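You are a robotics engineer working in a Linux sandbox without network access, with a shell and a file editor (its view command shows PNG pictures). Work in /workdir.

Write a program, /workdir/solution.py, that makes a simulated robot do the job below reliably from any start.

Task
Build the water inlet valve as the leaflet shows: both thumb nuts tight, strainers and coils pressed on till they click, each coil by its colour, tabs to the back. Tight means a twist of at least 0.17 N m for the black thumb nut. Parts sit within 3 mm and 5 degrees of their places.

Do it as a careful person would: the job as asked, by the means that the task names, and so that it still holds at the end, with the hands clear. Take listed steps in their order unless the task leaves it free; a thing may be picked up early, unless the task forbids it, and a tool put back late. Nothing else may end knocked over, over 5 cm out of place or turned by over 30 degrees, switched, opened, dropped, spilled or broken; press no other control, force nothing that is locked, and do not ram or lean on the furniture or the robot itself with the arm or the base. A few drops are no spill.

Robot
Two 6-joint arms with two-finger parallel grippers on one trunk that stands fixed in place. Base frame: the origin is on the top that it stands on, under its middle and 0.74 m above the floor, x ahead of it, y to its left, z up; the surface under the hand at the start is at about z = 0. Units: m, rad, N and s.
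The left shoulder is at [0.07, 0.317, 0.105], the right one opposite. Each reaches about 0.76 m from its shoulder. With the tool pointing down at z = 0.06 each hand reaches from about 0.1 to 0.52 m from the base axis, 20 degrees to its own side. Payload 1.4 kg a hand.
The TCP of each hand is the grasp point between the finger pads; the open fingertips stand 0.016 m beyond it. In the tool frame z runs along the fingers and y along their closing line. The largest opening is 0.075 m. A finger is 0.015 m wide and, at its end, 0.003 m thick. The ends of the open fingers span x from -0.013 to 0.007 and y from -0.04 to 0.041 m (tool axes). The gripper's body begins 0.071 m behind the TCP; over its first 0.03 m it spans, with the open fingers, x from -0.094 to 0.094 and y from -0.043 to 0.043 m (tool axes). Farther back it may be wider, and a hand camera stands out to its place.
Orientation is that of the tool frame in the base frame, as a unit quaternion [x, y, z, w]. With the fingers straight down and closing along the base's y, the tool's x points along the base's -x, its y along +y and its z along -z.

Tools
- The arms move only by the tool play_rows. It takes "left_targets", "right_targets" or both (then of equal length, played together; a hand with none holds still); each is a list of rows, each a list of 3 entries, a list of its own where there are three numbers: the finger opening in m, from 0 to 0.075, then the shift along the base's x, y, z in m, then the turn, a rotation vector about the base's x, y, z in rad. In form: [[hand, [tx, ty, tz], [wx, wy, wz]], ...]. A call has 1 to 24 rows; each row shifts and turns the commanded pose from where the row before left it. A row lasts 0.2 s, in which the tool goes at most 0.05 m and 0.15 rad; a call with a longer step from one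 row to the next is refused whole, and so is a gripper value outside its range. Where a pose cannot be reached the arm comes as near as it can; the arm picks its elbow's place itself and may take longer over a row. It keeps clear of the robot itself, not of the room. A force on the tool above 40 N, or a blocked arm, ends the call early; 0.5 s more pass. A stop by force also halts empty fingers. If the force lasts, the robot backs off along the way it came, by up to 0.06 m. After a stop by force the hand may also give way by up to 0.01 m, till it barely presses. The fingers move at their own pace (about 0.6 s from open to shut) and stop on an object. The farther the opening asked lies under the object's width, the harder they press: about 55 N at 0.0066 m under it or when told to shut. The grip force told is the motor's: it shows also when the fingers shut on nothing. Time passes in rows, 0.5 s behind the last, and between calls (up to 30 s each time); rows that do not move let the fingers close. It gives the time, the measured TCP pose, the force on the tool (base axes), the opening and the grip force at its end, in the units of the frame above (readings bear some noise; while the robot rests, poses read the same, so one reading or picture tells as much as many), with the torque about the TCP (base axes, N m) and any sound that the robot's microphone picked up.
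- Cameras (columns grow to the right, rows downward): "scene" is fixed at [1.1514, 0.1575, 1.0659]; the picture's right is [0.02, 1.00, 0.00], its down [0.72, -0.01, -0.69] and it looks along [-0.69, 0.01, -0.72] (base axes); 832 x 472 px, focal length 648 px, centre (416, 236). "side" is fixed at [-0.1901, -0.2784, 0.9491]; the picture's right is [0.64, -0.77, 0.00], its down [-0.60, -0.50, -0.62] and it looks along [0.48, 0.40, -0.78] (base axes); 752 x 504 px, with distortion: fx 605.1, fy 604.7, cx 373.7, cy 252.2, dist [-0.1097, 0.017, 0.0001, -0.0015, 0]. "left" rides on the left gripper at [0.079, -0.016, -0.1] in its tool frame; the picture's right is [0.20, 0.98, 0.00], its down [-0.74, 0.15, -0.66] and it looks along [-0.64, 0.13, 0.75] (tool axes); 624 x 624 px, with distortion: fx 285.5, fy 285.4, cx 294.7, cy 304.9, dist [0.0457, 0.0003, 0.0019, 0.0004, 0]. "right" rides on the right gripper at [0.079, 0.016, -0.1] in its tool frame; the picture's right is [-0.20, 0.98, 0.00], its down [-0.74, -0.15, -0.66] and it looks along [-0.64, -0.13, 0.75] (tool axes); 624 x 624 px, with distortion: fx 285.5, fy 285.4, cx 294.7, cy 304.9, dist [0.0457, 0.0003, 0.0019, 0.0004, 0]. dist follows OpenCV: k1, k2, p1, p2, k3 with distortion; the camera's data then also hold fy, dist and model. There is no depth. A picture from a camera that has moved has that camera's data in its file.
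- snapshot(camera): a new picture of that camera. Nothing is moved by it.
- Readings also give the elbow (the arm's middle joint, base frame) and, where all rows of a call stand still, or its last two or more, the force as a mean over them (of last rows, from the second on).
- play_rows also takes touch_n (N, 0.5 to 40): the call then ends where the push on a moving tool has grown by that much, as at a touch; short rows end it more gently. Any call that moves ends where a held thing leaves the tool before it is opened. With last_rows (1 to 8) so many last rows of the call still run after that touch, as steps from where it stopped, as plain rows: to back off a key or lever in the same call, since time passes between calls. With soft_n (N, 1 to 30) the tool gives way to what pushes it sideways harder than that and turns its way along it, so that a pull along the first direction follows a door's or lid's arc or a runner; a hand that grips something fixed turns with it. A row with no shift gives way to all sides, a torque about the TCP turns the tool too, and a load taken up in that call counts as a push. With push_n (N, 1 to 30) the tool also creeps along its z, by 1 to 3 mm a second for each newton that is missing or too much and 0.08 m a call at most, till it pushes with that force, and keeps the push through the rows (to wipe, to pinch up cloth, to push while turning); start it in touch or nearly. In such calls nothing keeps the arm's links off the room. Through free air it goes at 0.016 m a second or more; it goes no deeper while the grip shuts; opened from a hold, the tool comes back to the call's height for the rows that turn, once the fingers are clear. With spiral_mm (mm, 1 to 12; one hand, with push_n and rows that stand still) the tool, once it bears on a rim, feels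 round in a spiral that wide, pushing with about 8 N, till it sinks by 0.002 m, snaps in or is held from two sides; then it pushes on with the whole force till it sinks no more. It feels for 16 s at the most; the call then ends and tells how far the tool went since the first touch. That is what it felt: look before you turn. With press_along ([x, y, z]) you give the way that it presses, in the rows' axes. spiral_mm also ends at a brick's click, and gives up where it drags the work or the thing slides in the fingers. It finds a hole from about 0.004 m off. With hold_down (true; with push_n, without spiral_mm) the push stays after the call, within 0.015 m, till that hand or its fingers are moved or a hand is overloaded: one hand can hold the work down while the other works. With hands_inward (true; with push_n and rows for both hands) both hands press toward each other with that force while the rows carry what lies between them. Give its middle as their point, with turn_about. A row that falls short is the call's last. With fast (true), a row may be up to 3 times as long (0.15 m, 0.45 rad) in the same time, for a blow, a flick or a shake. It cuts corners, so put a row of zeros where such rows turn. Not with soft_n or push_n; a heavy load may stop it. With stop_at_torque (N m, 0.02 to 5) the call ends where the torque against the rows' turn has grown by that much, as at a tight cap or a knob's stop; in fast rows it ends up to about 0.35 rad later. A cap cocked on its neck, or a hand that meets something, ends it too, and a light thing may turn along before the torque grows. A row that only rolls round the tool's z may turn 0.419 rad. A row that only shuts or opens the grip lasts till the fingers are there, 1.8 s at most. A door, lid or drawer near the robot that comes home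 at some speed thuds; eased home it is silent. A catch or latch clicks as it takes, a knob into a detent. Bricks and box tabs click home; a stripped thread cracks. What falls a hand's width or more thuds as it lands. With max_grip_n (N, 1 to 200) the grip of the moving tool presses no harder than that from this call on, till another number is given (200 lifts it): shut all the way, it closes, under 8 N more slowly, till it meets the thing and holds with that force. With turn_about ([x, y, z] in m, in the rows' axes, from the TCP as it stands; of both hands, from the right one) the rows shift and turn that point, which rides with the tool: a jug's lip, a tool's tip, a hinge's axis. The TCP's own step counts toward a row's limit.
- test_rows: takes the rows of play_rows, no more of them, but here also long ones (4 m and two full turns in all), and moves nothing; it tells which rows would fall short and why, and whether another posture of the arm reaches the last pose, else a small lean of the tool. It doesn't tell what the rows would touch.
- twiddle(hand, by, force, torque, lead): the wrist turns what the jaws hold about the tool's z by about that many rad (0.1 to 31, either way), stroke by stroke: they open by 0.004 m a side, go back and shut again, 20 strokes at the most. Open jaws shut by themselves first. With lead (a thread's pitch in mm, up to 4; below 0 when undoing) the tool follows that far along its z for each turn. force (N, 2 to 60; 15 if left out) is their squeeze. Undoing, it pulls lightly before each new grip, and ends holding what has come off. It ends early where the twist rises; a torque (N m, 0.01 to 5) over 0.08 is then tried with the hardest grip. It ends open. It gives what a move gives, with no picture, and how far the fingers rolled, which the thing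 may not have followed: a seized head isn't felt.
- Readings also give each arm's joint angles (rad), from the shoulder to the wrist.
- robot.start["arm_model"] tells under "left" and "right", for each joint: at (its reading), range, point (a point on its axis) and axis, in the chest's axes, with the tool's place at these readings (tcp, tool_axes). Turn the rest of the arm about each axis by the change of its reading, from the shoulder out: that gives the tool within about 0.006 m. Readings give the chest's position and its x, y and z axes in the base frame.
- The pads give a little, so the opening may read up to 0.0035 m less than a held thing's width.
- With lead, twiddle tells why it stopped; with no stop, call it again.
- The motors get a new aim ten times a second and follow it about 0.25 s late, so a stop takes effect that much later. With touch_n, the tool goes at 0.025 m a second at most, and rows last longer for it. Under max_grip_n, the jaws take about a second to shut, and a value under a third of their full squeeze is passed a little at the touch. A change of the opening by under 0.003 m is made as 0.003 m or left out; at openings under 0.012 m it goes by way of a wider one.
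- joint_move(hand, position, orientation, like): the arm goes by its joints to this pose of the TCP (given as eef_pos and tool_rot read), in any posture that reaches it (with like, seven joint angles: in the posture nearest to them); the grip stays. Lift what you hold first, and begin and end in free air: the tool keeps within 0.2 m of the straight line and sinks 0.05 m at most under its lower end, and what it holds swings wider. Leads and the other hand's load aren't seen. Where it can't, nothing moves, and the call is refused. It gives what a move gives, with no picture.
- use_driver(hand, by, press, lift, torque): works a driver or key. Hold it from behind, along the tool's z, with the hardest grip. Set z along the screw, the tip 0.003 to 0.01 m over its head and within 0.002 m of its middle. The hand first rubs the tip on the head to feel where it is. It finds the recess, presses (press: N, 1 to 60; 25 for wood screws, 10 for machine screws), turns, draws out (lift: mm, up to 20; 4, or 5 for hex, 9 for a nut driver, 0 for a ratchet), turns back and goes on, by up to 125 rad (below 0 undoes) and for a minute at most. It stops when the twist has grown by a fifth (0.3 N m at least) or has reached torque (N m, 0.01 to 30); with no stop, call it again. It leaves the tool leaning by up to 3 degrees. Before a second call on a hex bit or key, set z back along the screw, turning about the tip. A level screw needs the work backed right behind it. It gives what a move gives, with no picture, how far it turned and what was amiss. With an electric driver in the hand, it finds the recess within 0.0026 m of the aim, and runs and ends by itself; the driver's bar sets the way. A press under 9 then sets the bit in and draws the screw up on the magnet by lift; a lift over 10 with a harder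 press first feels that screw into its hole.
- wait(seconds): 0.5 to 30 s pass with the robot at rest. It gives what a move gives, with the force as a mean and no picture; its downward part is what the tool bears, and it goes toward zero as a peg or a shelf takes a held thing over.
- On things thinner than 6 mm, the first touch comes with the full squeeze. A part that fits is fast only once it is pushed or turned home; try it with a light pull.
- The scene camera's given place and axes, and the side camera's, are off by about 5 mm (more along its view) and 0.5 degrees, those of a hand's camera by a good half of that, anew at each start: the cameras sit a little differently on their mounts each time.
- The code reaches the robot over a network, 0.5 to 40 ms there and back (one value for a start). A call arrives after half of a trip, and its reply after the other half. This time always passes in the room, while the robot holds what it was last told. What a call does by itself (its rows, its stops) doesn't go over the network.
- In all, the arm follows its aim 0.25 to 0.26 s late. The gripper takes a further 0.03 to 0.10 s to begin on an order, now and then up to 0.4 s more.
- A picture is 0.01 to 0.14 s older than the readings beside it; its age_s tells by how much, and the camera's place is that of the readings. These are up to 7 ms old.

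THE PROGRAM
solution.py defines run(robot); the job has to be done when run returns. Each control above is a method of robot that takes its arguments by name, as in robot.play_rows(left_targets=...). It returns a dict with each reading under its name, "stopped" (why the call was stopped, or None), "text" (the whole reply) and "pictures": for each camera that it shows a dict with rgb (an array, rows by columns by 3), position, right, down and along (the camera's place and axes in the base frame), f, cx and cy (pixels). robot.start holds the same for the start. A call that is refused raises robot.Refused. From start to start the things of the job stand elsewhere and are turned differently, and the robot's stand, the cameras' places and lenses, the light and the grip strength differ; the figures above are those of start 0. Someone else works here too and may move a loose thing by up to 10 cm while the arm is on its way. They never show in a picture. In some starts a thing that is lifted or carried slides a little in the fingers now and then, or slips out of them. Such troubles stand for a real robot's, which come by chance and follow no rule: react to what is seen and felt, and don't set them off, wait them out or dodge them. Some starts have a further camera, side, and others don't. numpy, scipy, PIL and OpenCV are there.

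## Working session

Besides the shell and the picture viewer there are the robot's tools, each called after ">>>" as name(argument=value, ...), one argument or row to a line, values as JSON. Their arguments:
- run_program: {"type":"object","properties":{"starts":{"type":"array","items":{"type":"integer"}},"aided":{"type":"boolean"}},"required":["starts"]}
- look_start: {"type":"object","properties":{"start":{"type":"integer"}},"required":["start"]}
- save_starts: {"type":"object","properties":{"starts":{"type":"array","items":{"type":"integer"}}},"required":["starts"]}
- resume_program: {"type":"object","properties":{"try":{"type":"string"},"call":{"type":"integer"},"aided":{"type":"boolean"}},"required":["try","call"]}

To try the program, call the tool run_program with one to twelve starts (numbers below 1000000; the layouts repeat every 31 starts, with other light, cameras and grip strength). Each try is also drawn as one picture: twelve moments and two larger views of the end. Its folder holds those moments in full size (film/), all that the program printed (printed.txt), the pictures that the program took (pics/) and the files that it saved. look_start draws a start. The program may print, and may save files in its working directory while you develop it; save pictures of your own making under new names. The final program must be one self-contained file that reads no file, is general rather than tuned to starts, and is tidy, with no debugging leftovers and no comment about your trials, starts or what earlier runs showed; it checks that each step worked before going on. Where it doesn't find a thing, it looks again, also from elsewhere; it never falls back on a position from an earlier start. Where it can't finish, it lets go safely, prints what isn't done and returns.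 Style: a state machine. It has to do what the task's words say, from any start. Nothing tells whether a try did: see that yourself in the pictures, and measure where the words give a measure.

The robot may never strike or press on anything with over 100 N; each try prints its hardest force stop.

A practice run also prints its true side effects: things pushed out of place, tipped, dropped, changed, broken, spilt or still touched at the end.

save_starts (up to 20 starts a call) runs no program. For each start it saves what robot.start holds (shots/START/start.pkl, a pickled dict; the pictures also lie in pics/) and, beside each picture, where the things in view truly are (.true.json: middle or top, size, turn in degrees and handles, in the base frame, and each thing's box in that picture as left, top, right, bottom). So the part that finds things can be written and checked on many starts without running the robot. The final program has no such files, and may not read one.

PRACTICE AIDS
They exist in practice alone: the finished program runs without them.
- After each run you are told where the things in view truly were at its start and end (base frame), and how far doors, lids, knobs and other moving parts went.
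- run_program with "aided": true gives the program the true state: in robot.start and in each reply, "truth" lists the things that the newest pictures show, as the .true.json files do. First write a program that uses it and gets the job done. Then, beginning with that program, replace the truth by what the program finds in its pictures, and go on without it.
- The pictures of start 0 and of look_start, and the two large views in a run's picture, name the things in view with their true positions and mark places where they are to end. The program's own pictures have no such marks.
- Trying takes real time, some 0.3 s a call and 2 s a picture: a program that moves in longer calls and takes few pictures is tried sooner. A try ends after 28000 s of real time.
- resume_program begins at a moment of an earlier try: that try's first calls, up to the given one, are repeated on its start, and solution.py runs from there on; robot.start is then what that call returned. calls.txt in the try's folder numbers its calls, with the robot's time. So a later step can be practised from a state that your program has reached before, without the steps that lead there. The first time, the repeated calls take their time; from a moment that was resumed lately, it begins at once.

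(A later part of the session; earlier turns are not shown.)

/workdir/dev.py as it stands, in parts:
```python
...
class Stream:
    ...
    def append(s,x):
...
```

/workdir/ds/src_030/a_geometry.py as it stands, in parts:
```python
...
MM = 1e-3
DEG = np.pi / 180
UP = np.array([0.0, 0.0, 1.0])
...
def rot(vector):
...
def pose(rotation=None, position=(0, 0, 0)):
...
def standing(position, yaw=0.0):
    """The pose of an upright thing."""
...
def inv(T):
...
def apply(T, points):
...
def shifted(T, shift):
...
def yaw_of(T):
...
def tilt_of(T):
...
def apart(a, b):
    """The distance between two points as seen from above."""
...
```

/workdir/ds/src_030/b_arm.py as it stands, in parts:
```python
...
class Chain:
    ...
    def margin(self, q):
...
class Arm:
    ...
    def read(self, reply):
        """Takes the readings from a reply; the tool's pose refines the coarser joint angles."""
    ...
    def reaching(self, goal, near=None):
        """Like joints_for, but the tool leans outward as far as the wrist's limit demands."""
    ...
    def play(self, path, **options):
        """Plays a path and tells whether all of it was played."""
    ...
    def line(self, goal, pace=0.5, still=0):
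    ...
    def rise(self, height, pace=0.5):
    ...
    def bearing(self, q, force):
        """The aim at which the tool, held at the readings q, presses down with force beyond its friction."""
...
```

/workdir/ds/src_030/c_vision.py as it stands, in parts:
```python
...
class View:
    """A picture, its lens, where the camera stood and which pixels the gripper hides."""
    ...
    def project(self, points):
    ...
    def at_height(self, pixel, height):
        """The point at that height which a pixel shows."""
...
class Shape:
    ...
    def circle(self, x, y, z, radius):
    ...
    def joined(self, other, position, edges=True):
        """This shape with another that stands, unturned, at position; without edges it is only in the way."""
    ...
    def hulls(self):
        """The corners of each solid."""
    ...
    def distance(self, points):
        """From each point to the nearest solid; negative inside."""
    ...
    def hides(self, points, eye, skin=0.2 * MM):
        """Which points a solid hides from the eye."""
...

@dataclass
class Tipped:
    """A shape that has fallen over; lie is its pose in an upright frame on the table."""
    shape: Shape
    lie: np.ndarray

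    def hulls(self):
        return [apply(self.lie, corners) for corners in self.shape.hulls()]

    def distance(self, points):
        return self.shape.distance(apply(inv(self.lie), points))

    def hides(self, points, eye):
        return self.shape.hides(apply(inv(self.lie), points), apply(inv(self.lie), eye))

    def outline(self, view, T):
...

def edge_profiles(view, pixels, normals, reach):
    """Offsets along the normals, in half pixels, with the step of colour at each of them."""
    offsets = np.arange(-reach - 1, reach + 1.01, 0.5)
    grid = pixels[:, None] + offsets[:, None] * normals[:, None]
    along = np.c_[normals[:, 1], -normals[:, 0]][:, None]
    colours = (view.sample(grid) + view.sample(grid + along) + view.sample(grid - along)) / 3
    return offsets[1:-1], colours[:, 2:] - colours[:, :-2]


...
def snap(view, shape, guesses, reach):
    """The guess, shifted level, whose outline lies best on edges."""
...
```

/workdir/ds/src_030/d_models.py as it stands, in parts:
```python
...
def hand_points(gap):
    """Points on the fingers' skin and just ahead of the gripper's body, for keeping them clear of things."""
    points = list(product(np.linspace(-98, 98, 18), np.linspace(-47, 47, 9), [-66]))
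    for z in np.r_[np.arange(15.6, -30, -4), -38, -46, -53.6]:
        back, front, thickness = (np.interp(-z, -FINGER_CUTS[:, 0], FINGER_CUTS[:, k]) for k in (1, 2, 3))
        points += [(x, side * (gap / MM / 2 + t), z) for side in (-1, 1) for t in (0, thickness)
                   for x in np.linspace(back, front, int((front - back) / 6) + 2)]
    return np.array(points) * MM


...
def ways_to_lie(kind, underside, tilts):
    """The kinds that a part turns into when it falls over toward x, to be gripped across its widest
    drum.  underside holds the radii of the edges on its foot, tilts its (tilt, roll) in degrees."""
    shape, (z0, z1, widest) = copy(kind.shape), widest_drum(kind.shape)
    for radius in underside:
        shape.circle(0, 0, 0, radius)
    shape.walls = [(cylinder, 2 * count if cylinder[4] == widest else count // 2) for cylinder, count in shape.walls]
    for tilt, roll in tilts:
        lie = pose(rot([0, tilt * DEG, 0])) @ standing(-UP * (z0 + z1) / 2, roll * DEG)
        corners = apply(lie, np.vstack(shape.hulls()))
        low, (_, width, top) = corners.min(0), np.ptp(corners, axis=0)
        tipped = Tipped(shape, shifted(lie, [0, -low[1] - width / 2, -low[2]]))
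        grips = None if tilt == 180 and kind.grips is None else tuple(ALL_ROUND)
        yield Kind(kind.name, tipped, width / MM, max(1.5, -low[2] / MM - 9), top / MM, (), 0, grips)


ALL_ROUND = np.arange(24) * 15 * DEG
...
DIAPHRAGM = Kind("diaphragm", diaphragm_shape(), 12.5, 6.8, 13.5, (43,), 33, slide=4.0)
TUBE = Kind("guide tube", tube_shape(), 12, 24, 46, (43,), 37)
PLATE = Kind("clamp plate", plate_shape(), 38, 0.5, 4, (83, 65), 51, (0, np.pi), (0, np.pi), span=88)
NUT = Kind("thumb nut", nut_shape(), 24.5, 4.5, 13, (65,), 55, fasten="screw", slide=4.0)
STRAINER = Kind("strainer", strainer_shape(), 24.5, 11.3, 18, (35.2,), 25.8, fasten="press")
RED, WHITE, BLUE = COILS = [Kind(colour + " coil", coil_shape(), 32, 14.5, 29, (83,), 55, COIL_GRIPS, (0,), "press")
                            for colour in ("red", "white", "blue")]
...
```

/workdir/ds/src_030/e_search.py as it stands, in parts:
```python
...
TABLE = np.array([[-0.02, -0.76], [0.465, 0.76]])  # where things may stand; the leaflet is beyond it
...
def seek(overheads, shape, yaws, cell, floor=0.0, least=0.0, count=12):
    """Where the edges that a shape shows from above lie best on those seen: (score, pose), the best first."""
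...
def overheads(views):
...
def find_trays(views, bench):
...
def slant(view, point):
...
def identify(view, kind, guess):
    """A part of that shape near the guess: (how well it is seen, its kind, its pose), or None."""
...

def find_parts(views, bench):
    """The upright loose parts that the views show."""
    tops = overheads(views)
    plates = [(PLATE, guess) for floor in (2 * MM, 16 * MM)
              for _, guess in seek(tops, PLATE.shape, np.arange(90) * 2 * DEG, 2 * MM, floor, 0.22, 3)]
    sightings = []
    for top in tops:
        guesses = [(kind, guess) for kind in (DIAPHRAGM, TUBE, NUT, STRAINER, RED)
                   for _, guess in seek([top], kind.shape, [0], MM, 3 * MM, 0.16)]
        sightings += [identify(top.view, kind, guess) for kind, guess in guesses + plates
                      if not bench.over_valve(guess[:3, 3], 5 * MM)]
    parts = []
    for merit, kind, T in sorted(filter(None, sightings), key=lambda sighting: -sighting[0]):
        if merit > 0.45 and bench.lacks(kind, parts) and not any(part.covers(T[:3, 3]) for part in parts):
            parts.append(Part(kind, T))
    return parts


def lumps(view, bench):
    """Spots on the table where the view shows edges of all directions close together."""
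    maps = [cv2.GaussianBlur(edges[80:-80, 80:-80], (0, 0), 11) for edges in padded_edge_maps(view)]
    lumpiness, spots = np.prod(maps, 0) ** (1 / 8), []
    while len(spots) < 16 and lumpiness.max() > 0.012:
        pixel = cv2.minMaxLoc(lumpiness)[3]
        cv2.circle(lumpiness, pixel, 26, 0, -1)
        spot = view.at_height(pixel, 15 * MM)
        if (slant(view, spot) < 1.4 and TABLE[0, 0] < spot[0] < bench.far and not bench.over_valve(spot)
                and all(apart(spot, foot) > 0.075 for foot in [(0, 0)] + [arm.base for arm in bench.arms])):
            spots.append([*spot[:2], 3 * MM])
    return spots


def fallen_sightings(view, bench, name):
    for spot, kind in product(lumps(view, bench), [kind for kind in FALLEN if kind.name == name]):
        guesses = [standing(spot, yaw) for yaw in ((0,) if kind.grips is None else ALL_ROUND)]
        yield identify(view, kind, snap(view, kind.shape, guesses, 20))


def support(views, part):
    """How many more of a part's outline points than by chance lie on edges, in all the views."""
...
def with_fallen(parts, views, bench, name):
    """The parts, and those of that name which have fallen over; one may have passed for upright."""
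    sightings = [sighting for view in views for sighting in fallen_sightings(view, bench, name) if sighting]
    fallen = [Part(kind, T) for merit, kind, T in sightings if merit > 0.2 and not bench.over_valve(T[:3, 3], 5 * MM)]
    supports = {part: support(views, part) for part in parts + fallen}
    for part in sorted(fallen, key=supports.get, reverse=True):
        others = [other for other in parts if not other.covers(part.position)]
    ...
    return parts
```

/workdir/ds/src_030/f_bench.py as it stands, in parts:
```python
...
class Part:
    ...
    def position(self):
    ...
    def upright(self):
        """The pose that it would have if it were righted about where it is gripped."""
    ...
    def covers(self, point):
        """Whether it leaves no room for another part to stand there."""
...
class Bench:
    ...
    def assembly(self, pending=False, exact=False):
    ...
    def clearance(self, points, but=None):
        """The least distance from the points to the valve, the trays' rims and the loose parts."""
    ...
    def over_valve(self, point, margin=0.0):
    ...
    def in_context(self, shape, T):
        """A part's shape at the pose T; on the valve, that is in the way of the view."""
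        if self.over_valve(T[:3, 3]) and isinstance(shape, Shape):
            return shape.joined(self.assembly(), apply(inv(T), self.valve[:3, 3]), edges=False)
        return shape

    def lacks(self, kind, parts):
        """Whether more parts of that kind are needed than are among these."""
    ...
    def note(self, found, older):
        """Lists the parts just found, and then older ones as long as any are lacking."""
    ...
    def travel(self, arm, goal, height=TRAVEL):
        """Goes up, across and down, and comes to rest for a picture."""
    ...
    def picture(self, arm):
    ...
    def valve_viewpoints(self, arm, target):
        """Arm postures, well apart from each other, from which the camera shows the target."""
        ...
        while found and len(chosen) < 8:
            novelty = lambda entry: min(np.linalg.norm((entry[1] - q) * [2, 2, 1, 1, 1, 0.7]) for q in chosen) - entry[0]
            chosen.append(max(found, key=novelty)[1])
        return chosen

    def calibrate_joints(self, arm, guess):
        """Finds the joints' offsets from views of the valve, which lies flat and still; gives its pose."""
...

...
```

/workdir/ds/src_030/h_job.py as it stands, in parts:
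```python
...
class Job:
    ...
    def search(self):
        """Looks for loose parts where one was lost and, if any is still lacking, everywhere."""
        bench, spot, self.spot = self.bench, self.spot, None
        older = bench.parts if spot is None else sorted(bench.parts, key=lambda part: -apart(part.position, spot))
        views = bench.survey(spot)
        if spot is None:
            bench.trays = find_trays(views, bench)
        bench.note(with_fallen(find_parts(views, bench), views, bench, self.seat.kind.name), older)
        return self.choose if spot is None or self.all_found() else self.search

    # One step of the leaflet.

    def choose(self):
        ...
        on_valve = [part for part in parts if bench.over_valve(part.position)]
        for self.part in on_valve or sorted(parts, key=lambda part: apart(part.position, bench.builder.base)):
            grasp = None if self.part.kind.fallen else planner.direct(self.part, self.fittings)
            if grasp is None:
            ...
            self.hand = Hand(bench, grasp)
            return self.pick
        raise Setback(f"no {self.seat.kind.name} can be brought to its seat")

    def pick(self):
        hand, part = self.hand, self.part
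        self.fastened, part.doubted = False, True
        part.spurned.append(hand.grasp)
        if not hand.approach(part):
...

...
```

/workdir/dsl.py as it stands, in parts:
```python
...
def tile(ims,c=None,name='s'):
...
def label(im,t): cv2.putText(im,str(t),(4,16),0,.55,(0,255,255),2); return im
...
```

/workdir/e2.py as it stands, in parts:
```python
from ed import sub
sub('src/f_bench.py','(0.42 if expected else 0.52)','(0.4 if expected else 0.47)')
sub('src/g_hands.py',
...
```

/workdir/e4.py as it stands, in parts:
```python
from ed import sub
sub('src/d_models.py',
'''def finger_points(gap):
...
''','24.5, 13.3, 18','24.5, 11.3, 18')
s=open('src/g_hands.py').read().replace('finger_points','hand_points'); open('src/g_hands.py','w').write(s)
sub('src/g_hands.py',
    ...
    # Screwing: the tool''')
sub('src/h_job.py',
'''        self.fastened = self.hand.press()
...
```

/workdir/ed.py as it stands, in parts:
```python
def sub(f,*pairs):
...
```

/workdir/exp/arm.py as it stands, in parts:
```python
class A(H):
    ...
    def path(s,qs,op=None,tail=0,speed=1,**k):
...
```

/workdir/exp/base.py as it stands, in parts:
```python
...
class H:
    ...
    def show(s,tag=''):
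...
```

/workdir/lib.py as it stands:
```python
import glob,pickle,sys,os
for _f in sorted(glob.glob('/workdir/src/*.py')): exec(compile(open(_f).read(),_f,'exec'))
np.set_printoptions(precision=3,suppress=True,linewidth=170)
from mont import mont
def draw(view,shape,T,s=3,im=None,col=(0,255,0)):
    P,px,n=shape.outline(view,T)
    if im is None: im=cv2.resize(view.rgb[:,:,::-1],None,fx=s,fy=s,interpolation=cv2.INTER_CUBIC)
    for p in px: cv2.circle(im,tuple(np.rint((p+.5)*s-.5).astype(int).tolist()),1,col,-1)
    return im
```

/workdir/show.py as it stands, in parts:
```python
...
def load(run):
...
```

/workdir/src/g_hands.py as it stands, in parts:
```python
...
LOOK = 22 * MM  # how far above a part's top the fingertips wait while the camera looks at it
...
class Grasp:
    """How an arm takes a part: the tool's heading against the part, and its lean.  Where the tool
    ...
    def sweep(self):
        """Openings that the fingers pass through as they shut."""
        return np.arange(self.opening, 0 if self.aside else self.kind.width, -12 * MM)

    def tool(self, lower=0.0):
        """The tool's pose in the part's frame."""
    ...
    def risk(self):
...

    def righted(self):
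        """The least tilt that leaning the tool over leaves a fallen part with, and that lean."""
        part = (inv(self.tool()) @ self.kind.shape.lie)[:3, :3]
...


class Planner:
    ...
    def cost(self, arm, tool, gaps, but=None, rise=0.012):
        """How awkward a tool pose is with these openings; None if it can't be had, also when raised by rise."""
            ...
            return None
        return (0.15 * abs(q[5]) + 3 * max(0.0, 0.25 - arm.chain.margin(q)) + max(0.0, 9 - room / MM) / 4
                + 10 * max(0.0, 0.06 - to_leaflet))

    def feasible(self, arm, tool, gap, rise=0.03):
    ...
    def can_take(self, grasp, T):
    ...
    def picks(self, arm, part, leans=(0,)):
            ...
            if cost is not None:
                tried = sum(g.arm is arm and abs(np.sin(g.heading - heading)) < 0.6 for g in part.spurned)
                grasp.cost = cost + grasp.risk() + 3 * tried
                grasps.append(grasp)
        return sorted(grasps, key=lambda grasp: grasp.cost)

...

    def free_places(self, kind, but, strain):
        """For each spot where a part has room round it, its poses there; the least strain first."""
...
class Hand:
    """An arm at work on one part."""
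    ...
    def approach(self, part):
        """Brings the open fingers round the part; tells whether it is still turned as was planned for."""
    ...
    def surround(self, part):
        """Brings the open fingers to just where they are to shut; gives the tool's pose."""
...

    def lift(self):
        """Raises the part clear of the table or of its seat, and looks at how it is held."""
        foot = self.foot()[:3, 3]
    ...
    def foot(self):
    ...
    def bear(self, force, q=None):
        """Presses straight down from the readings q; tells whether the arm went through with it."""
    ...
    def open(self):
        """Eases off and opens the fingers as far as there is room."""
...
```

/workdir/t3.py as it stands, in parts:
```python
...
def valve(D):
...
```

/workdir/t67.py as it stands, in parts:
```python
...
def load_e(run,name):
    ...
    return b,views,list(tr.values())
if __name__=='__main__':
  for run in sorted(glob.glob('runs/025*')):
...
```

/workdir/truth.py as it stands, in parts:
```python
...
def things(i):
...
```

View /workdir/v/s.png

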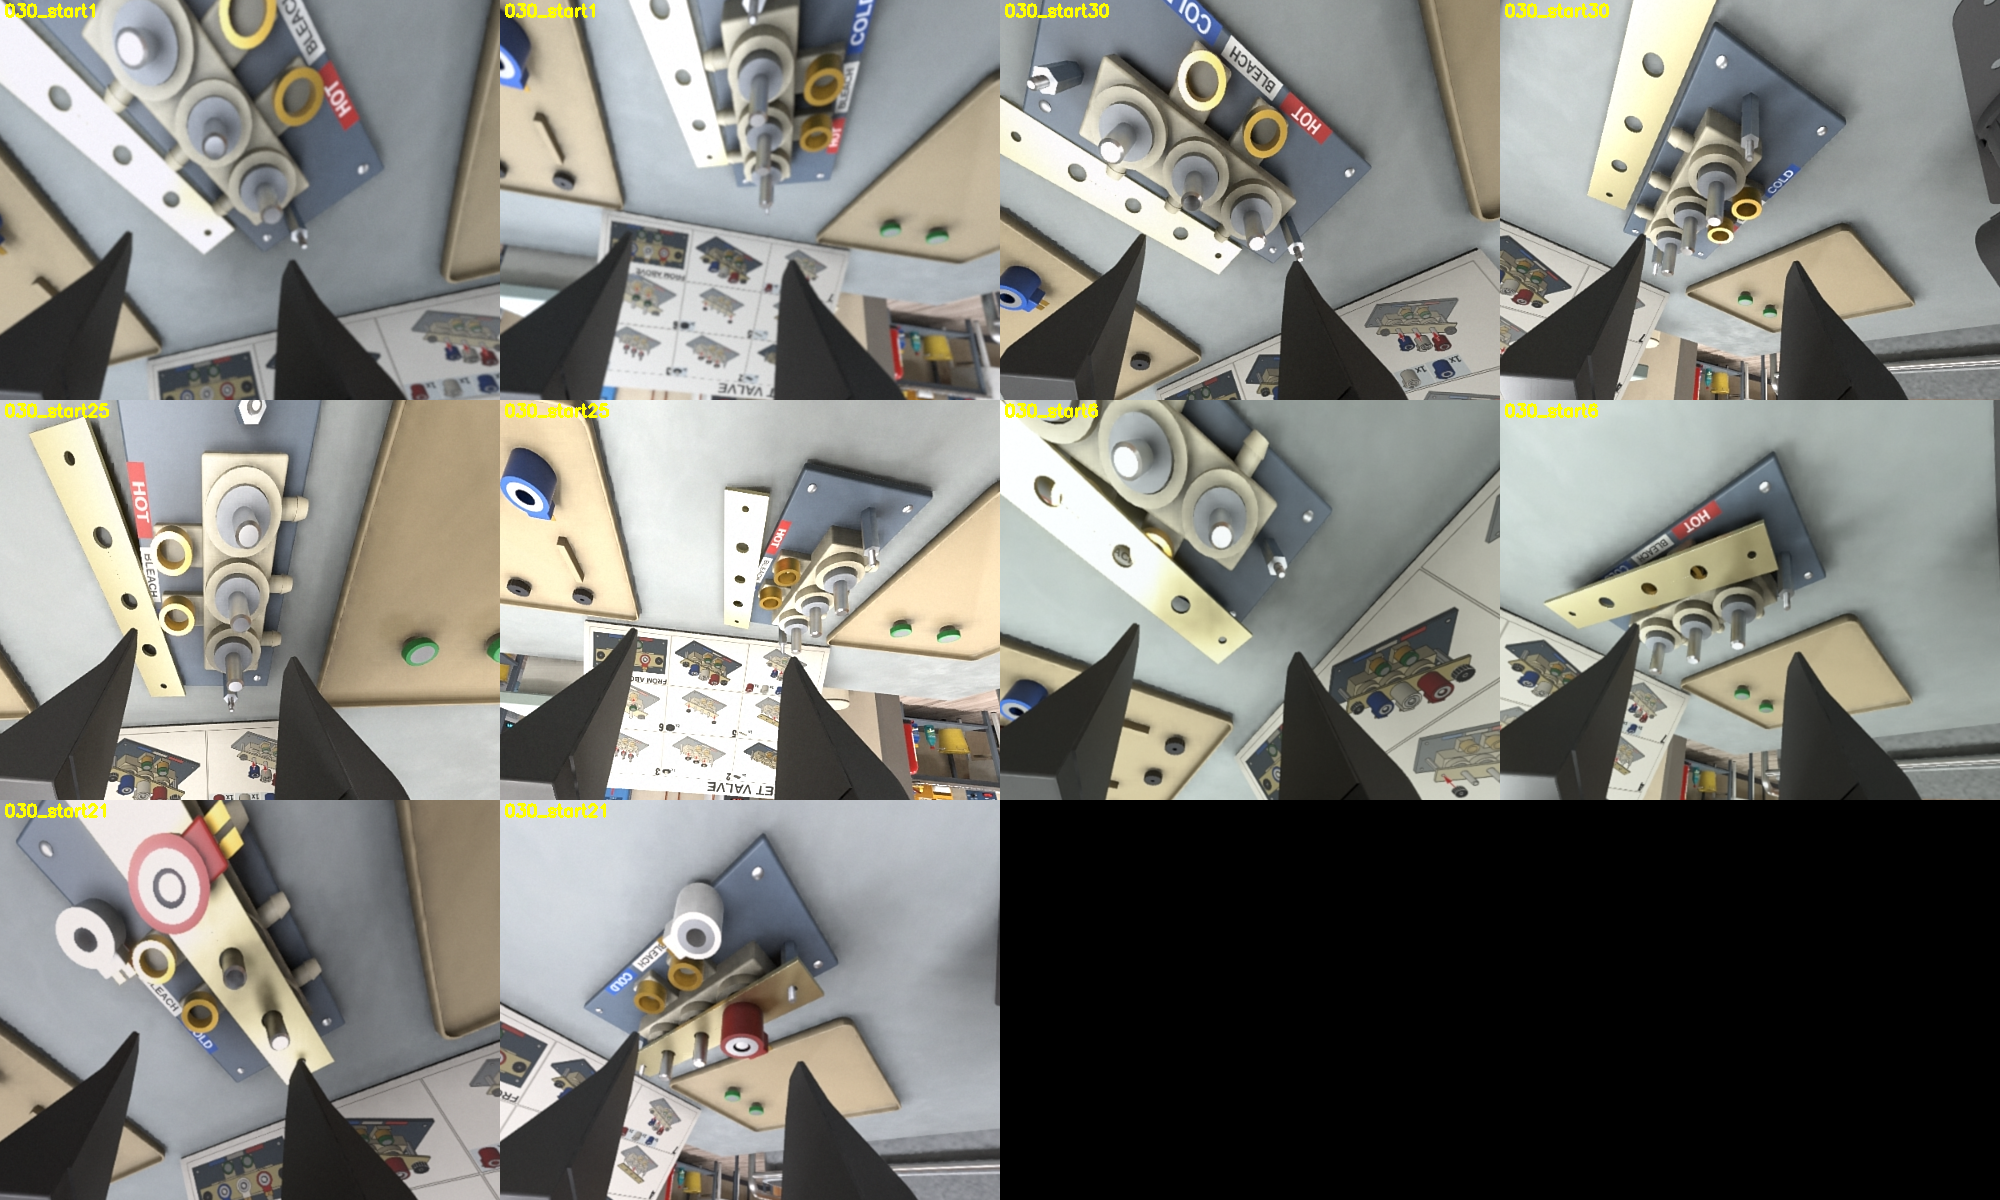

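```bash
cd /workdir && cat > t91.py <<'E'
exec(open('/workdir/dsl.py').read())
ims=[]
for st in (0,3,5,12):
    s=pickle.load(open(f'shots/{st}/start.pkl','rb'))
    for cam in ('scene','side'):
        if cam not in s['pictures']: continue
        v=View(s['pictures'][cam])
        for side in ('left','right'):
            T=pose(Rotation.from_quat(s[side+'_tool_rot']).as_matrix(),s[side+'_eef_pos'])
            c=v.project(apply(T,[0,0,-.09]))
            x0,y0=int(c[0]-95),int(c[1]-85)
            if x0<0 or y0<0 or x0+190>v.rgb.shape[1] or y0+170>v.rgb.shape[0]: continue
            im=cv2.resize(np.ascontiguousarray(v.rgb[y0:y0+170,x0:x0+190,::-1]),None,fx=3,fy=3,interpolation=cv2.INTER_CUBIC)
            P=hand_points(.075); 
            for p in v.project(apply(T,P[:162])): cv2.circle(im,tuple(np.rint((p-[x0,y0])*3+1).astype(int).tolist()),1,(0,255,0),-1)
            p=v.project(np.array(s['pictures'][side]['position'])); cv2.circle(im,tuple(np.rint((p-[x0,y0])*3+1).astype(int).tolist()),3,(0,0,255),-1)
            ims.append(label(im,f'{st} {cam} {side}'))
tile(ims[:6],3)
E
python t91.py; ls runs/030_start8/film; grep -n "SETBACK\|=====" runs/030_start8/log.txt | tail -22 | cut -c1-200
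```

```text
00_0s.png
01_51s.png
02_107s.png
03_234s.png
04_371s.png
05_570s.png
06_825s.png
07_1019s.png
08_1262s.png
09_1642s.png
10_2041s.png
11_2447s.png
343:===== red coil at -46 mm call 961 t 1375.5 wall 1687 right part [ 349.7  -107.03    2.42] heading 90 lean 0 cost 0.43 place None
367:===== white coil at +0 mm call 1004 t 1435.0 wall 1778 right part [ 220.35 -418.79    4.53] heading 90 lean 0 cost 0.09 place None
375:SETBACK in insert: the white coil slipped out of the fingers [call 1017 pic 166] 
382:===== white coil at +0 mm call 1065 t 1510.3 wall 1900 right part [ 320.47 -243.36    4.27] heading 180 lean 0.46 cost 6.32 place (array([ 121.16, -471.55]), 30)
394:===== white coil at +0 mm call 1114 t 1582.9 wall 1982 right part [  96.09 -471.69    1.21] heading 90 lean 0 cost 0.07 place None
402:SETBACK in insert: the white coil slipped out of the fingers [call 1126 pic 180] 
414:===== white coil at +0 mm call 1267 t 1807.2 wall 2332 right part [ 344.11 -384.11    5.89] heading 180 lean 0.69 cost 21.27 place (array([ 199.17, -560.9 ]), -165)
426:===== white coil at +0 mm call 1332 t 1905.3 wall 2464 right part [ 205.61 -508.53    1.29] heading 0 lean -0.69 cost 6.88 place (array([ 222.6 , -530.73]), 30)
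431:SETBACK in take: the fingers did not get round the white coil [call 1359 pic 215] 
436:===== white coil at +0 mm call 1381 t 1971.5 wall 2568 right part [ 208.4  -508.81    0.14] heading 0 lean -0.69 cost 9.99 place (array([ 222.6 , -530.73]), 30)
441:SETBACK in take: the fingers did not get round the white coil [call 1407 pic 219] 
446:===== white coil at +0 mm call 1429 t 2029.4 wall 2654 right part [ 207.89 -509.24    0.24] heading 0 lean -0.69 cost 12.88 place (array([ 222.6 , -530.73]), 30)
451:SETBACK in take: the fingers did not get round the white coil [call 1455 pic 223] 
456:===== white coil at +0 mm call 1477 t 2091.1 wall 2751 right part [ 208.46 -508.44   -0.04] heading 0 lean -0.69 cost 16.10 place (array([ 222.6 , -530.73]), 30)
461:SETBACK in take: the fingers did not get round the white coil [call 1504 pic 227] 
466:===== white coil at +0 mm call 1527 t 2158.3 wall 2856 right part [ 204.5  -506.8     1.76] heading 0 lean -0.69 cost 22.11 place (array([ 226.85, -528.27]), 30)
478:===== white coil at +0 mm call 1583 t 2229.3 wall 2942 right part [ 211.5  -524.34    1.1 ] heading 90 lean 0 cost 0.02 place None
486:SETBACK in insert: the white coil slipped out of the fingers [call 1602 pic 238] 
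493:===== white coil at +0 mm call 1649 t 2318.3 wall 3039 right part [ 333.41 -238.2     5.91] heading 180 lean 0.69 cost 23.07 place (array([ 119.71, -472.39]), 30)
498:SETBACK in take: the fingers did not get round the white coil [call 1675 pic 245] 
503:===== white coil at +0 mm call 1699 t 2390.0 wall 3274 right part [ 332.38 -235.95    4.67] heading 180 lean 0.69 cost 26.08 place (array([ 119.71, -472.39]), 30)
509:SETBACK in take: the fingers did not get round the white coil [call 1725 pic 249] 
```

View /workdir/v/s.png

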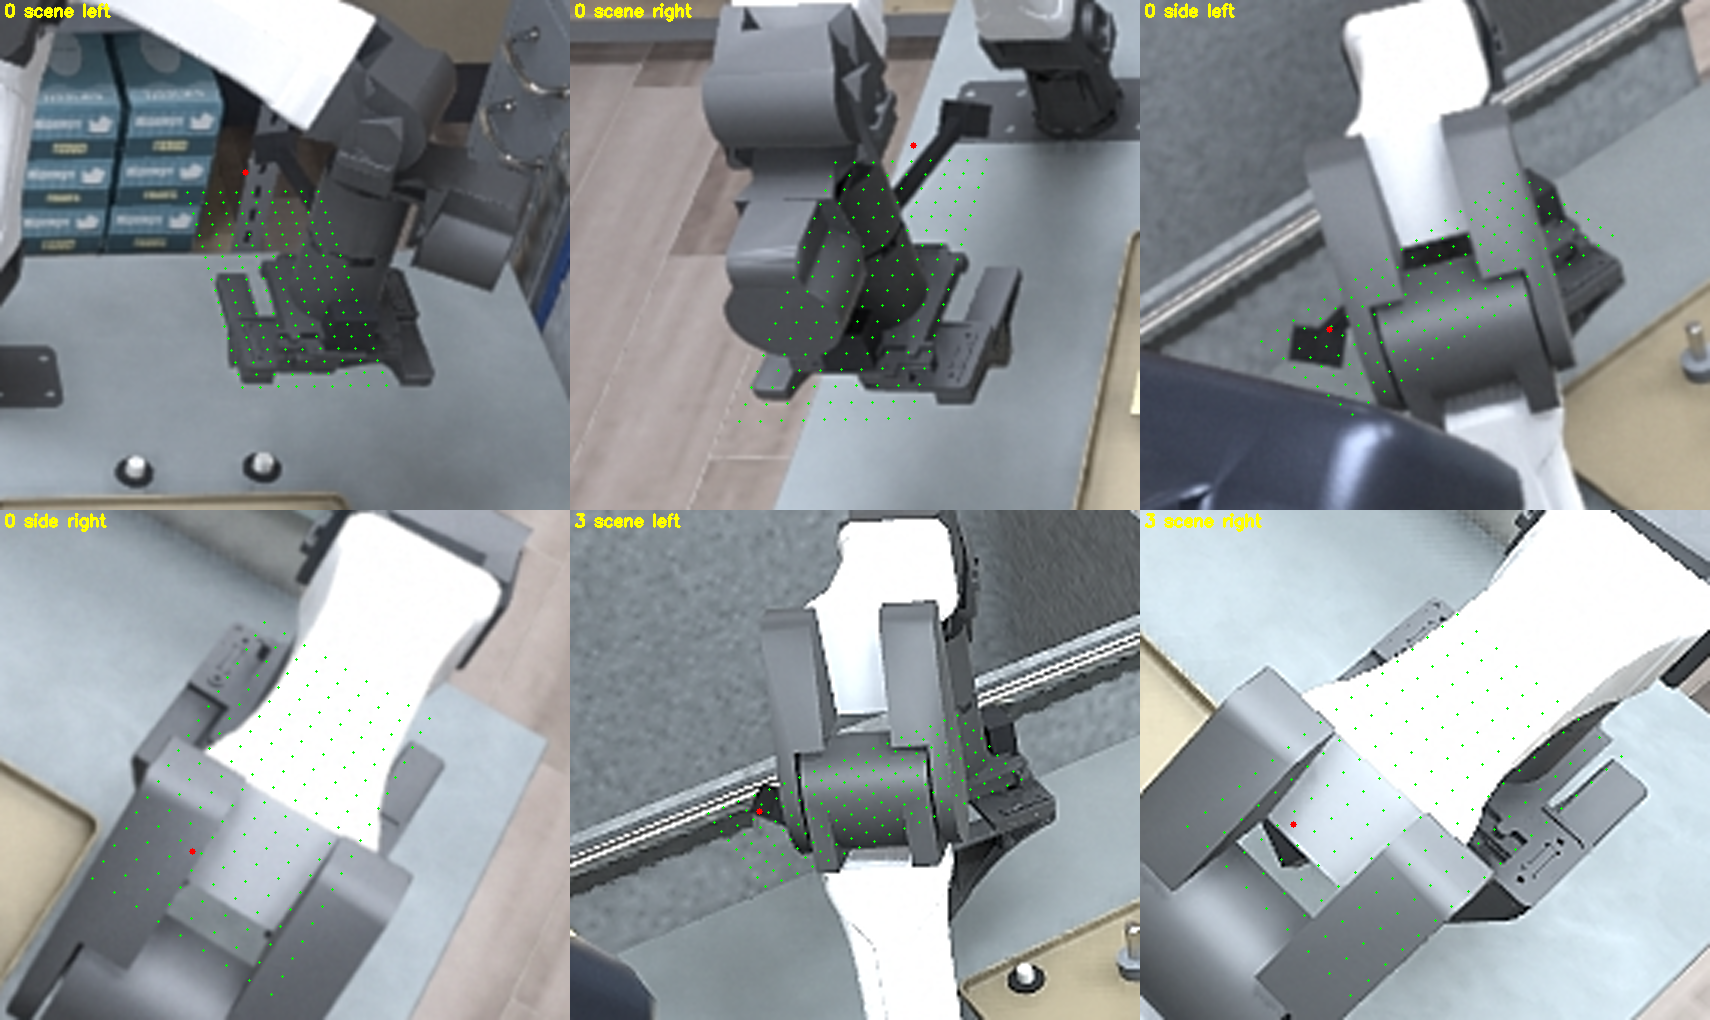

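```bash
cd /workdir && sed -n 426,432p runs/030_start8/log.txt | cut -c1-260; sed -n 466,473p runs/030_start8/log.txt | cut -c1-260; grep TRAYS runs/030_start8/log.txt; cat > t92.py <<'E'
exec(open('/workdir/t67.py').read().split("if __name__")[0])
b,views,tr=load_e('030_start8','s213_white_coil')
for t in tr: print(t['name'],t['centre'],t['yaw'],t.get('tilt'),t['size'])
parts=with_fallen(find_parts(views,b),views,b,'white coil')
p=[p for p in parts if p.kind.fallen][0]; print(p.position,yaw_of(p.pose)/DEG)
g=Grasp(b.builder,p.kind,0,-.69); T=p.upright@g.tool(); print(apply(T,np.array([[-94,-43,-71],[-94,43,-71],[0,0,15.6]])*MM))
tile([np.ascontiguousarray(v.rgb[:,:,::-1]) for v in views],3)
E
python t92.py
```

```text
===== white coil at +0 mm call 1332 t 1905.3 wall 2464 right part [ 205.61 -508.53    1.29] heading 0 lean -0.69 cost 6.88 place (array([ 222.6 , -530.73]), 30)
   fit#214 fallen q=0.94 n=65 at [ 206.47 -511.7     1.74] tilt 0.2 moved [-0.23 -0.26  0.45] [-0.03 -0.09  0.5 ]
   fit#215 fallen q=0.77 n=74 at [ 205.41 -511.52    0.68] tilt 0.4 moved [ 0.35  0.42 -1.06] [ 0.06 -0.35  0.08]
   settle False calls=10 from [-0.98 -3.02 -6.23] [-1.05  0.02  0.16] to [-2.96 -3.55 -5.59] [-1.94  1.91  0.77]
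   settle False calls=10 from [-2.96 -3.55 -5.59] [-1.94  1.91  0.77] to [-2.46 -2.98 -5.99] [-1.79  2.12  0.85]
SETBACK in take: the fingers did not get round the white coil [call 1359 pic 215] 
SURVEYED 217 2
===== white coil at +0 mm call 1527 t 2158.3 wall 2856 right part [ 204.5  -506.8     1.76] heading 0 lean -0.69 cost 22.11 place (array([ 226.85, -528.27]), 30)
   fit#230 fallen q=0.84 n=66 at [ 206.67 -509.35    1.69] tilt 0.1 moved [-0.09  0.28 -0.07] [-0.02 -0.03  1.45]
   fit#231 fallen q=0.73 n=73 at [ 205.48 -510.67    0.27] tilt 0.3 moved [ 0.59 -0.07 -1.43] [-0.06 -0.31 -0.42]
   settle False calls=10 from [ 0.23 -1.73 -3.74] [-0.52 -0.35 -0.02] to [-1.77 -0.87 -2.22] [-1.04  0.71  0.17]
 TAKEN gap 0.0391 held [-15.94   0.19  27.12] tilt 0.3
 HELD 232 [-15.13  -2.93  26.75] by [ 0.81 -3.12 -0.37] [-0.4  -0.06  0.63]
   settle True calls=0 from [ 1.11  0.87 -0.64] [-0.16 -0.11  0.22] to [ 1.11  0.87 -0.64] [-0.16 -0.11  0.22]
 LOWER short 1.6 F [-0.3  0.1  2.6]
TRAYS [([292.0, 220.0], 0), ([294.0, -338.0], 3)]
TRAYS [([294.0, 220.0], 0), ([294.0, -338.0], 3)]
valve body [0.252, -0.08, 0.033] -149.0 0 [0.22, 0.108, 0.065]
diaphragm [0.219, -0.116, 0.04] 21.0 0 [0.029, 0.029, 0.014]
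guide tube [0.22, -0.116, 0.06] -119.0 0 [0.029, 0.029, 0.046]
diaphragm [0.259, -0.092, 0.04] -88.0 0 [0.029, 0.029, 0.014]
guide tube [0.259, -0.092, 0.06] -103.0 0 [0.029, 0.029, 0.046]
diaphragm [0.299, -0.069, 0.04] -147.0 0 [0.029, 0.029, 0.014]
guide tube [0.299, -0.068, 0.06] -87.0 0 [0.029, 0.029, 0.046]
clamp plate [0.259, -0.091, 0.053] 31.0 0 [0.204, 0.038, 0.004]
black thumb nut [0.363, -0.284, 0.011] -88.0 0 [0.025, 0.025, 0.013]
strainer [0.346, 0.225, 0.013] -90.0 0 [0.025, 0.025, 0.018]
black thumb nut [0.366, -0.364, 0.011] -88.0 0 [0.025, 0.025, 0.013]
strainer [0.346, 0.155, 0.013] -90.0 0 [0.025, 0.025, 0.018]
red coil [0.3, -0.071, 0.07] -150.0 0 [0.032, 0.039, 0.029]
white coil [0.188, -0.518, 0.015] 108.0 90 [0.032, 0.039, 0.029]
blue coil [0.202, -0.278, 0.019] -88.0 0 [0.032, 0.039, 0.029]
coil tray [0.279, -0.348, 0.008] -88.0 0 [0.26, 0.27, 0.016]
[ 0.206 -0.509  0.001] -161.93729254872224
[[ 0.073 -0.506  0.02 ]
 [ 0.1   -0.588  0.02 ]
 [ 0.208 -0.508  0.013]]
```

View /workdir/v/s.png

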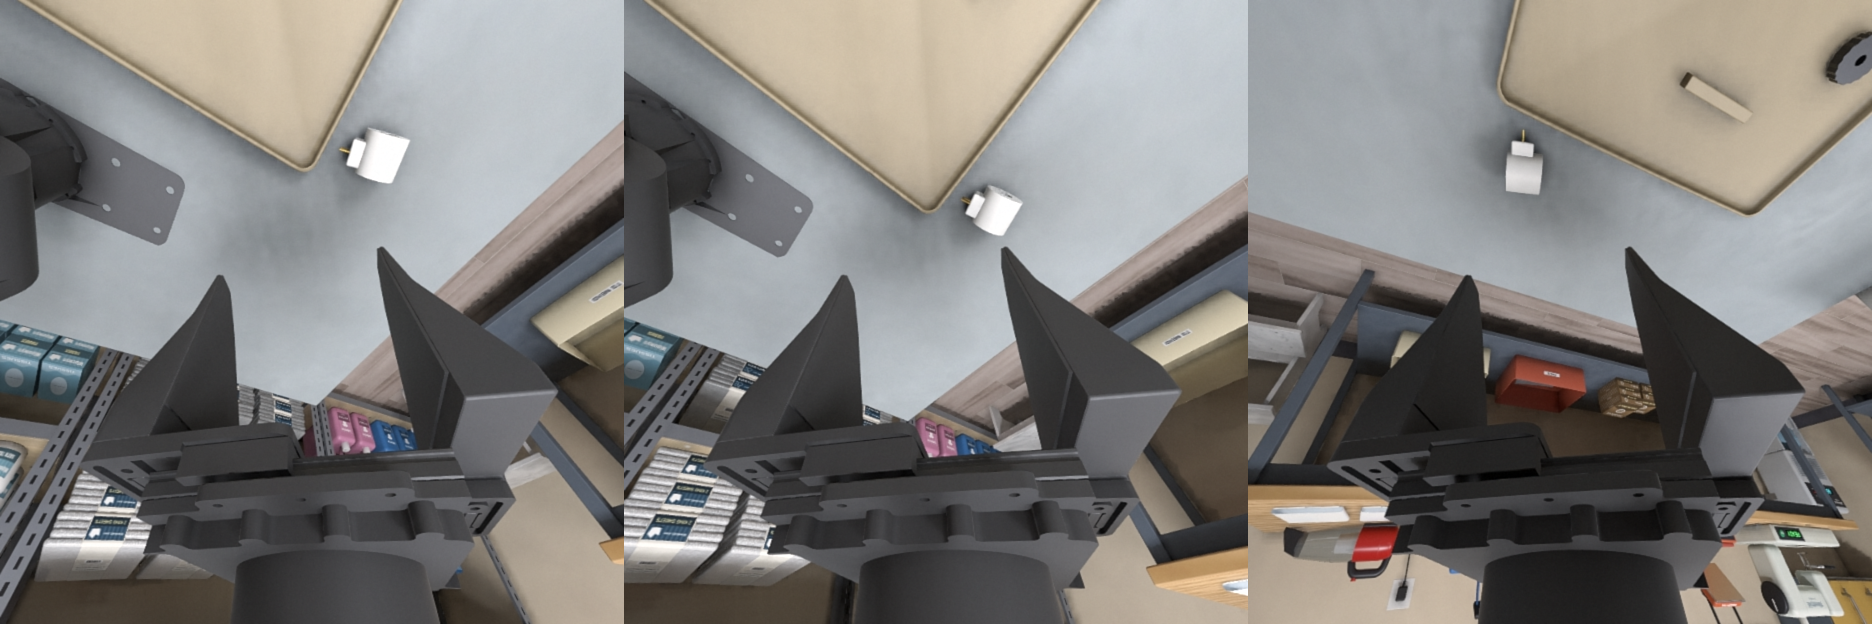

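```bash
cd /workdir && cat ed.py && cp -r src ds/src_030b && cat > e1.py <<'E'
from ed import sub
sub('src/d_models.py','''    """Points on the fingers' skin and just ahead of the gripper's body, for keeping them clear of things."""
    points = list(product(np.linspace(-98, 98, 18), np.linspace(-47, 47, 9), [-66]))
''','''    """Points on the fingers and just outside the gripper's body and camera, for keeping them clear of things."""
    across = np.linspace(-1, 1, 10) * max(47, gap / MM / 2 + 25)
    points = [*product(np.linspace(-98, 98, 18), across, [-66]),
              *product((-98, 108), across[2:-2], range(-80, -160, -12))]
''','''top / MM, (), 0, grips)''','''top / MM, kind.mouths / MM, 0, grips)''')
sub('src/c_vision.py','''def edge_profiles(''','''@dataclass
class Screened:
    """A shape with another in the way of the view; beside is that one's pose, counted from this one's foot."""
    shape: Shape
    screen: Shape
    beside: np.ndarray

    def outline(self, view, T):
        points, pixels, normals = self.shape.outline(view, T)
        frame = inv(shifted(self.beside, T[:3, 3]))
        shown = ~self.screen.hides(apply(frame @ T, points), apply(frame, view.camera[:3, 3]))
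        return points[shown], pixels[shown], normals[shown]


def edge_profiles(''')
sub('src/f_bench.py','''        if self.over_valve(T[:3, 3]) and isinstance(shape, Shape):
            return shape.joined(self.assembly(), apply(inv(T), self.valve[:3, 3]), edges=False)
        return shape
''','''        return Screened(shape, self.assembly(), shifted(self.valve, -T[:3, 3])) if self.over_valve(T[:3, 3]) else shape

    def grounded(self, view, T):
        """A pose on the table, or the one on the valve's base that the view shows in the same place."""
        raised = view.at_height(view.project(T[:3, 3]), 11 * MM)
        return pose(T[:3, :3], raised) if self.over_valve(raised) else T

    def has_room(self, kind, T):
        """Whether a part with that pose would be clear of the valve, but for its outer third."""
        corners = np.vstack(kind.shape.hulls())
        core = (2 * corners + corners.mean(0)) / 3
        return self.assembly().distance(apply(inv(self.valve) @ T, core)).min() > 0
''')
sub('src/e_search.py','''def find_parts(views, bench):
    """The upright loose parts that the views show."""
    tops = overheads(views)
    plates = [(PLATE, guess) for floor in (2 * MM, 16 * MM)
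              for _, guess in seek(tops, PLATE.shape, np.arange(90) * 2 * DEG, 2 * MM, floor, 0.22, 3)]
''','''def find_parts(views, bench, lost=None):
    """The upright loose parts that the views show; only those of the name lost may be on the valve."""
    tops = overheads(views)
    plates = [(PLATE, guess) for floor in ((2, 16, 35, 51, 83) if lost == PLATE.name else (2, 16))
              for _, guess in seek(tops, PLATE.shape, np.arange(90) * 2 * DEG, 2 * MM, floor * MM, 0.22, 3)]
''','''        guesses = [(kind, guess) for kind in (DIAPHRAGM, TUBE, NUT, STRAINER, RED)
''','''        guesses = [(kind, bench.grounded(top.view, guess)) for kind in (DIAPHRAGM, TUBE, NUT, STRAINER, RED)
''','''for kind, guess in guesses + plates
                      if not bench.over_valve(guess[:3, 3], 5 * MM)]
''','''for kind, guess in guesses + plates if bench.has_room(kind, guess)]
''','''        if merit > 0.45 and bench.lacks(kind, parts) and not any(part.covers(T[:3, 3]) for part in parts):
''','''        if (merit > 0.45 and bench.lacks(kind, parts) and not any(part.covers(T[:3, 3]) for part in parts)
                and (kind.name == lost or not bench.over_valve(T[:3, 3], 5 * MM))):
''','''    """Spots on the table where the view''','''    """Spots on the table or the valve's base where the view''',
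'''len(spots) < 16''','''len(spots) < 22''',
'''        spot = view.at_height(pixel, 15 * MM)
        if (slant(view, spot) < 1.4 and TABLE[0, 0] < spot[0] < bench.far and not bench.over_valve(spot)
''','''        place = bench.grounded(view, standing(view.at_height(pixel, 15 * MM) - UP * 12 * MM))
        spot = place[:3, 3]
        if (slant(view, spot) < 1.4 and TABLE[0, 0] < spot[0] < bench.far and bench.has_room(NUT, place)
''','''spots.append([*spot[:2], 3 * MM])''','''spots.append(spot)''',
'''        yield identify(view, kind, snap(view, kind.shape, guesses, 20))
''','''        guess = snap(view, kind.shape, guesses, 20)
        if bench.has_room(kind, guess):
            yield identify(view, kind, guess)
''',''' if merit > 0.2 and not bench.over_valve(T[:3, 3], 5 * MM)]''',''' if merit > 0.2]''')
E
python e1.py; cat > t93.py <<'E'
exec(open('/workdir/t67.py').read().split("if __name__")[0])
import time
from multiprocessing import Pool
cv2.setNumThreads(1)
def one(f):
    run,name=f.split('/')[1],os.path.basename(f)[:-4]; kn=name[5:].replace('_',' ')
    b,views,tr=load_e(run,name); t0=time.time()
    up=find_parts(views,b,kn); parts=with_fallen(up,views,b,kn)
    V=[t for t in tr if t['name']=='valve body']
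    W=standing(V[0]['centre'][:2]+[0],V[0]['yaw']*DEG) if V else b.valve
    T=[(np.round(apply(inv(W),t['centre'])*1e3).tolist(),t['tilt']) for t in tr if t['name']==kn]
    F=[(np.round(apply(inv(b.valve),p.position)*1e3).tolist(),round(tilt_of(p.pose@p.kind.shape.lie if p.kind.fallen else p.pose)/DEG),round(support(views,p))) for p in parts if p.kind.name==kn]
    ok=len(T)==len(F)==1 and apart(T[0][0],F[0][0])<(12 if V else 30) and abs(T[0][1]-F[0][1])<15 or not T and not F
    return f'{"ok " if ok else "BAD"} {run[4:]} {name} n={len(views)} {time.time()-t0:.0f}s true {T} found {F}'
if __name__=='__main__':
    fs=sorted(f for p in sys.argv[2:] for f in glob.glob(p))
    R=Pool(os.cpu_count()).map(one,fs,1)
    print(sum(r.startswith('ok') for r in R),'of',len(R))
    for r in R:
        if sys.argv[1]=='all' or r.startswith('BAD'): print(r)
E
nproc; time OMP_NUM_THREADS=1 python t93.py all 'runs/030_*/f[0-9]*.pkl'
```

```text
def sub(f,*pairs):
    s=open(f).read()
    for a,b in zip(pairs[::2],pairs[1::2]):
        assert s.count(a)==1,(f,s.count(a),a)
        s=s.replace(a,b)
    open(f,'w').write(s)
2
5 of 5
ok  start1 f111_clamp_plate n=9 13s true [([26.0, 80.0, 2.0], 0)] found [([25.0, 81.0, 0.0], 1, 398)]
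ok  start21 f272_white_coil n=10 61s true [([-53.0, -50.0, 26.0], 0)] found [([-56.0, -51.0, 12.0], 1, 275)]
ok  start25 f131_clamp_plate n=9 16s true [([20.0, -68.0, 10.0], 12)] found [([19.0, -67.0, 8.0], 1, 143)]
ok  start30 f120_clamp_plate n=9 14s true [([23.0, 78.0, 2.0], 0)] found [([23.0, 77.0, 0.0], 1, 480)]
ok  start6 f139_clamp_plate n=9 14s true [([9.0, -37.0, 37.0], 0)] found [([10.0, -35.0, 35.0], 0, 527)]
real	1m1.882s
user	1m55.292s
sys	0m2.635s
```

```bash
cd /workdir && (OMP_NUM_THREADS=1 nohup python t93.py bad 'runs/030_*/s[0-9]*.pkl' > t93.out 2>&1 &) ; sleep 5; cat > e2.py <<'E'
from ed import sub
sub('src/g_hands.py','''        return np.arange(self.opening, 0 if self.aside else self.kind.width, -12 * MM)
''','''        return [self.opening, *np.arange(self.opening, 0 if self.aside else self.kind.width, -12 * MM)[1:]]
''','''        return (0.15 * abs(q[5]) + 3 * max(0.0, 0.25 - arm.chain.margin(q)) + max(0.0, 9 - room / MM) / 4
                + 10 * max(0.0, 0.06 - to_leaflet))
''','''        return (0.15 * abs(q[5]) + 3 * max(0.0, 0.25 - arm.chain.margin(q)) + 10 * max(0.0, 0.06 - to_leaflet)
                + max(0.0, 9 - room / MM) * (0.25 + np.hypot(*tool[:2, 2])))
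''','''                tried = sum(g.arm is arm and abs(np.sin(g.heading - heading)) < 0.6 for g in part.spurned)
                grasp.cost = cost + grasp.risk() + 3 * tried
''','''                grasp.cost = cost + grasp.risk() + 3 * sum(map(grasp.likeness, part.spurned))
''','''    def righted(self):
''','''    def likeness(self, other):
        """1 if another grasp puts the fingers in the same places, 2 if the whole hand."""
        turn = self.heading - other.heading
        return (self.arm is other.arm and abs(np.sin(turn)) < 0.6) * (
            1 + (np.cos(turn) > 0 and abs(self.lean - other.lean) < 0.15))

    def righted(self):
''','''    def free_places(self''','''    def poke(self, part):
        """A way to set the shut fingertips on a part's middle, corner first so as to catch in a hole; or None."""
        kind, grasps = part.kind, []
        for arm, heading, lean in product(self.bench.arms, kind.grips if kind is PLATE else ALL_ROUND, (0.3, -0.3)):
            grasp = Grasp(arm, kind, heading, lean, spare=-kind.width, shallow=kind.top - kind.tips + 3 * MM)
            grasp.cost = self.cost(arm, part.upright @ grasp.tool(6 * MM), [0.0], part)
            grasps += [] if grasp.cost is None else [grasp]
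        grasps.sort(key=lambda grasp: grasp.cost - grasp.lean)
        return next((grasp for grasp in grasps if self.can_take(grasp, part.upright)), None)

    def free_places(self''','''    def lift(self):
''','''    def drag(self, part):
        """Draws the part toward where there is most room; only a little if it lies high up."""
        arm = self.arm
        ways = [rot(UP * angle)[:, 0] for angle in ALL_ROUND]
        way = max(ways, key=lambda way: self.bench.clearance(apply(part.pose, [self.pivot]) + 0.015 * way, part))
        arm.line(shifted(self.surround(part), -UP * 5 * MM), pace=0.15)
        self.bear(3)
        start = arm.pose()
        for reach in np.arange(4, 60, 4) * MM:
            moved = arm.play([arm.bearing(arm.reaching(shifted(start, way * reach), arm.q), 3)])
            if not moved or (arm.pose() - start)[:3, 3] @ way > (8 if part.position[2] > 20 * MM else 25) * MM:
                break
        arm.play([arm.q])
        arm.rise(LOOK, pace=0.3)

    def lift(self):
''')
sub('src/h_job.py','''            bench.trays = find_trays(views, bench)
        bench.note(with_fallen(find_parts(views, bench), views, bench, self.seat.kind.name), older)
''','''            bench.trays = find_trays(views, bench)
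        if spot is None or bench.over_valve(spot, 0.05):
            views += bench.survey_valve()
        bench.note(with_fallen(find_parts(views, bench, name), views, bench, name), older)
''','''        bench, spot, self.spot = self.bench, self.spot, None
''','''        bench, name, spot, self.spot = self.bench, self.seat.kind.name, self.spot, None
''','''        for self.part in on_valve or sorted(parts, key=lambda part: apart(part.position, bench.builder.base)):
''','''        parts = on_valve or sorted(parts, key=lambda part: apart(part.position, bench.builder.base))
        for self.part in parts:
''','''            return self.pick
        raise''','''            return self.pick
        for self.part in parts:
            grasp = planner.poke(self.part) if self.fittings else None
            if grasp is not None:
                self.hand = Hand(bench, grasp)
                return self.drag
        raise''','''    def pick(self):
''','''    def drag(self):
        """A part that lies too close to something for the fingers is drawn clear and looked for anew."""
        self.part.doubted = True
        if self.hand.approach(self.part):
            self.hand.drag(self.part)
        self.hand, self.spot = None, self.part.position
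        return self.search

    def pick(self):
''')
sub('src/f_bench.py','''    def calibrate_joints(self''','''    def survey_valve(self):
        """Pictures of the valve from a few sides, others each time."""
        views = []
        for q in self.chance.permutation(self.valve_viewpoints(self.builder, self.valve[:3, 3] + UP * 0.03))[:3]:
            self.travel(self.builder, q)
            views.append(self.picture(self.builder))
        return views

    def calibrate_joints(self''','''            novelty = lambda entry: min(np.linalg.norm((entry[1] - q) * [2, 2, 1, 1, 1, 0.7]) for q in chosen) - entry[0]
            chosen.append(max(found, key=novelty)[1])
''','''            novelty = lambda q: np.linalg.norm((q - chosen) * [2, 2, 1, 1, 1, 0.7], axis=1).min()
            chosen.append(max(found, key=lambda entry: novelty(entry[1]) - entry[0])[1])
''')
E
python e2.py; sleep 560; cat t93.out
```

```text
(no output)
```

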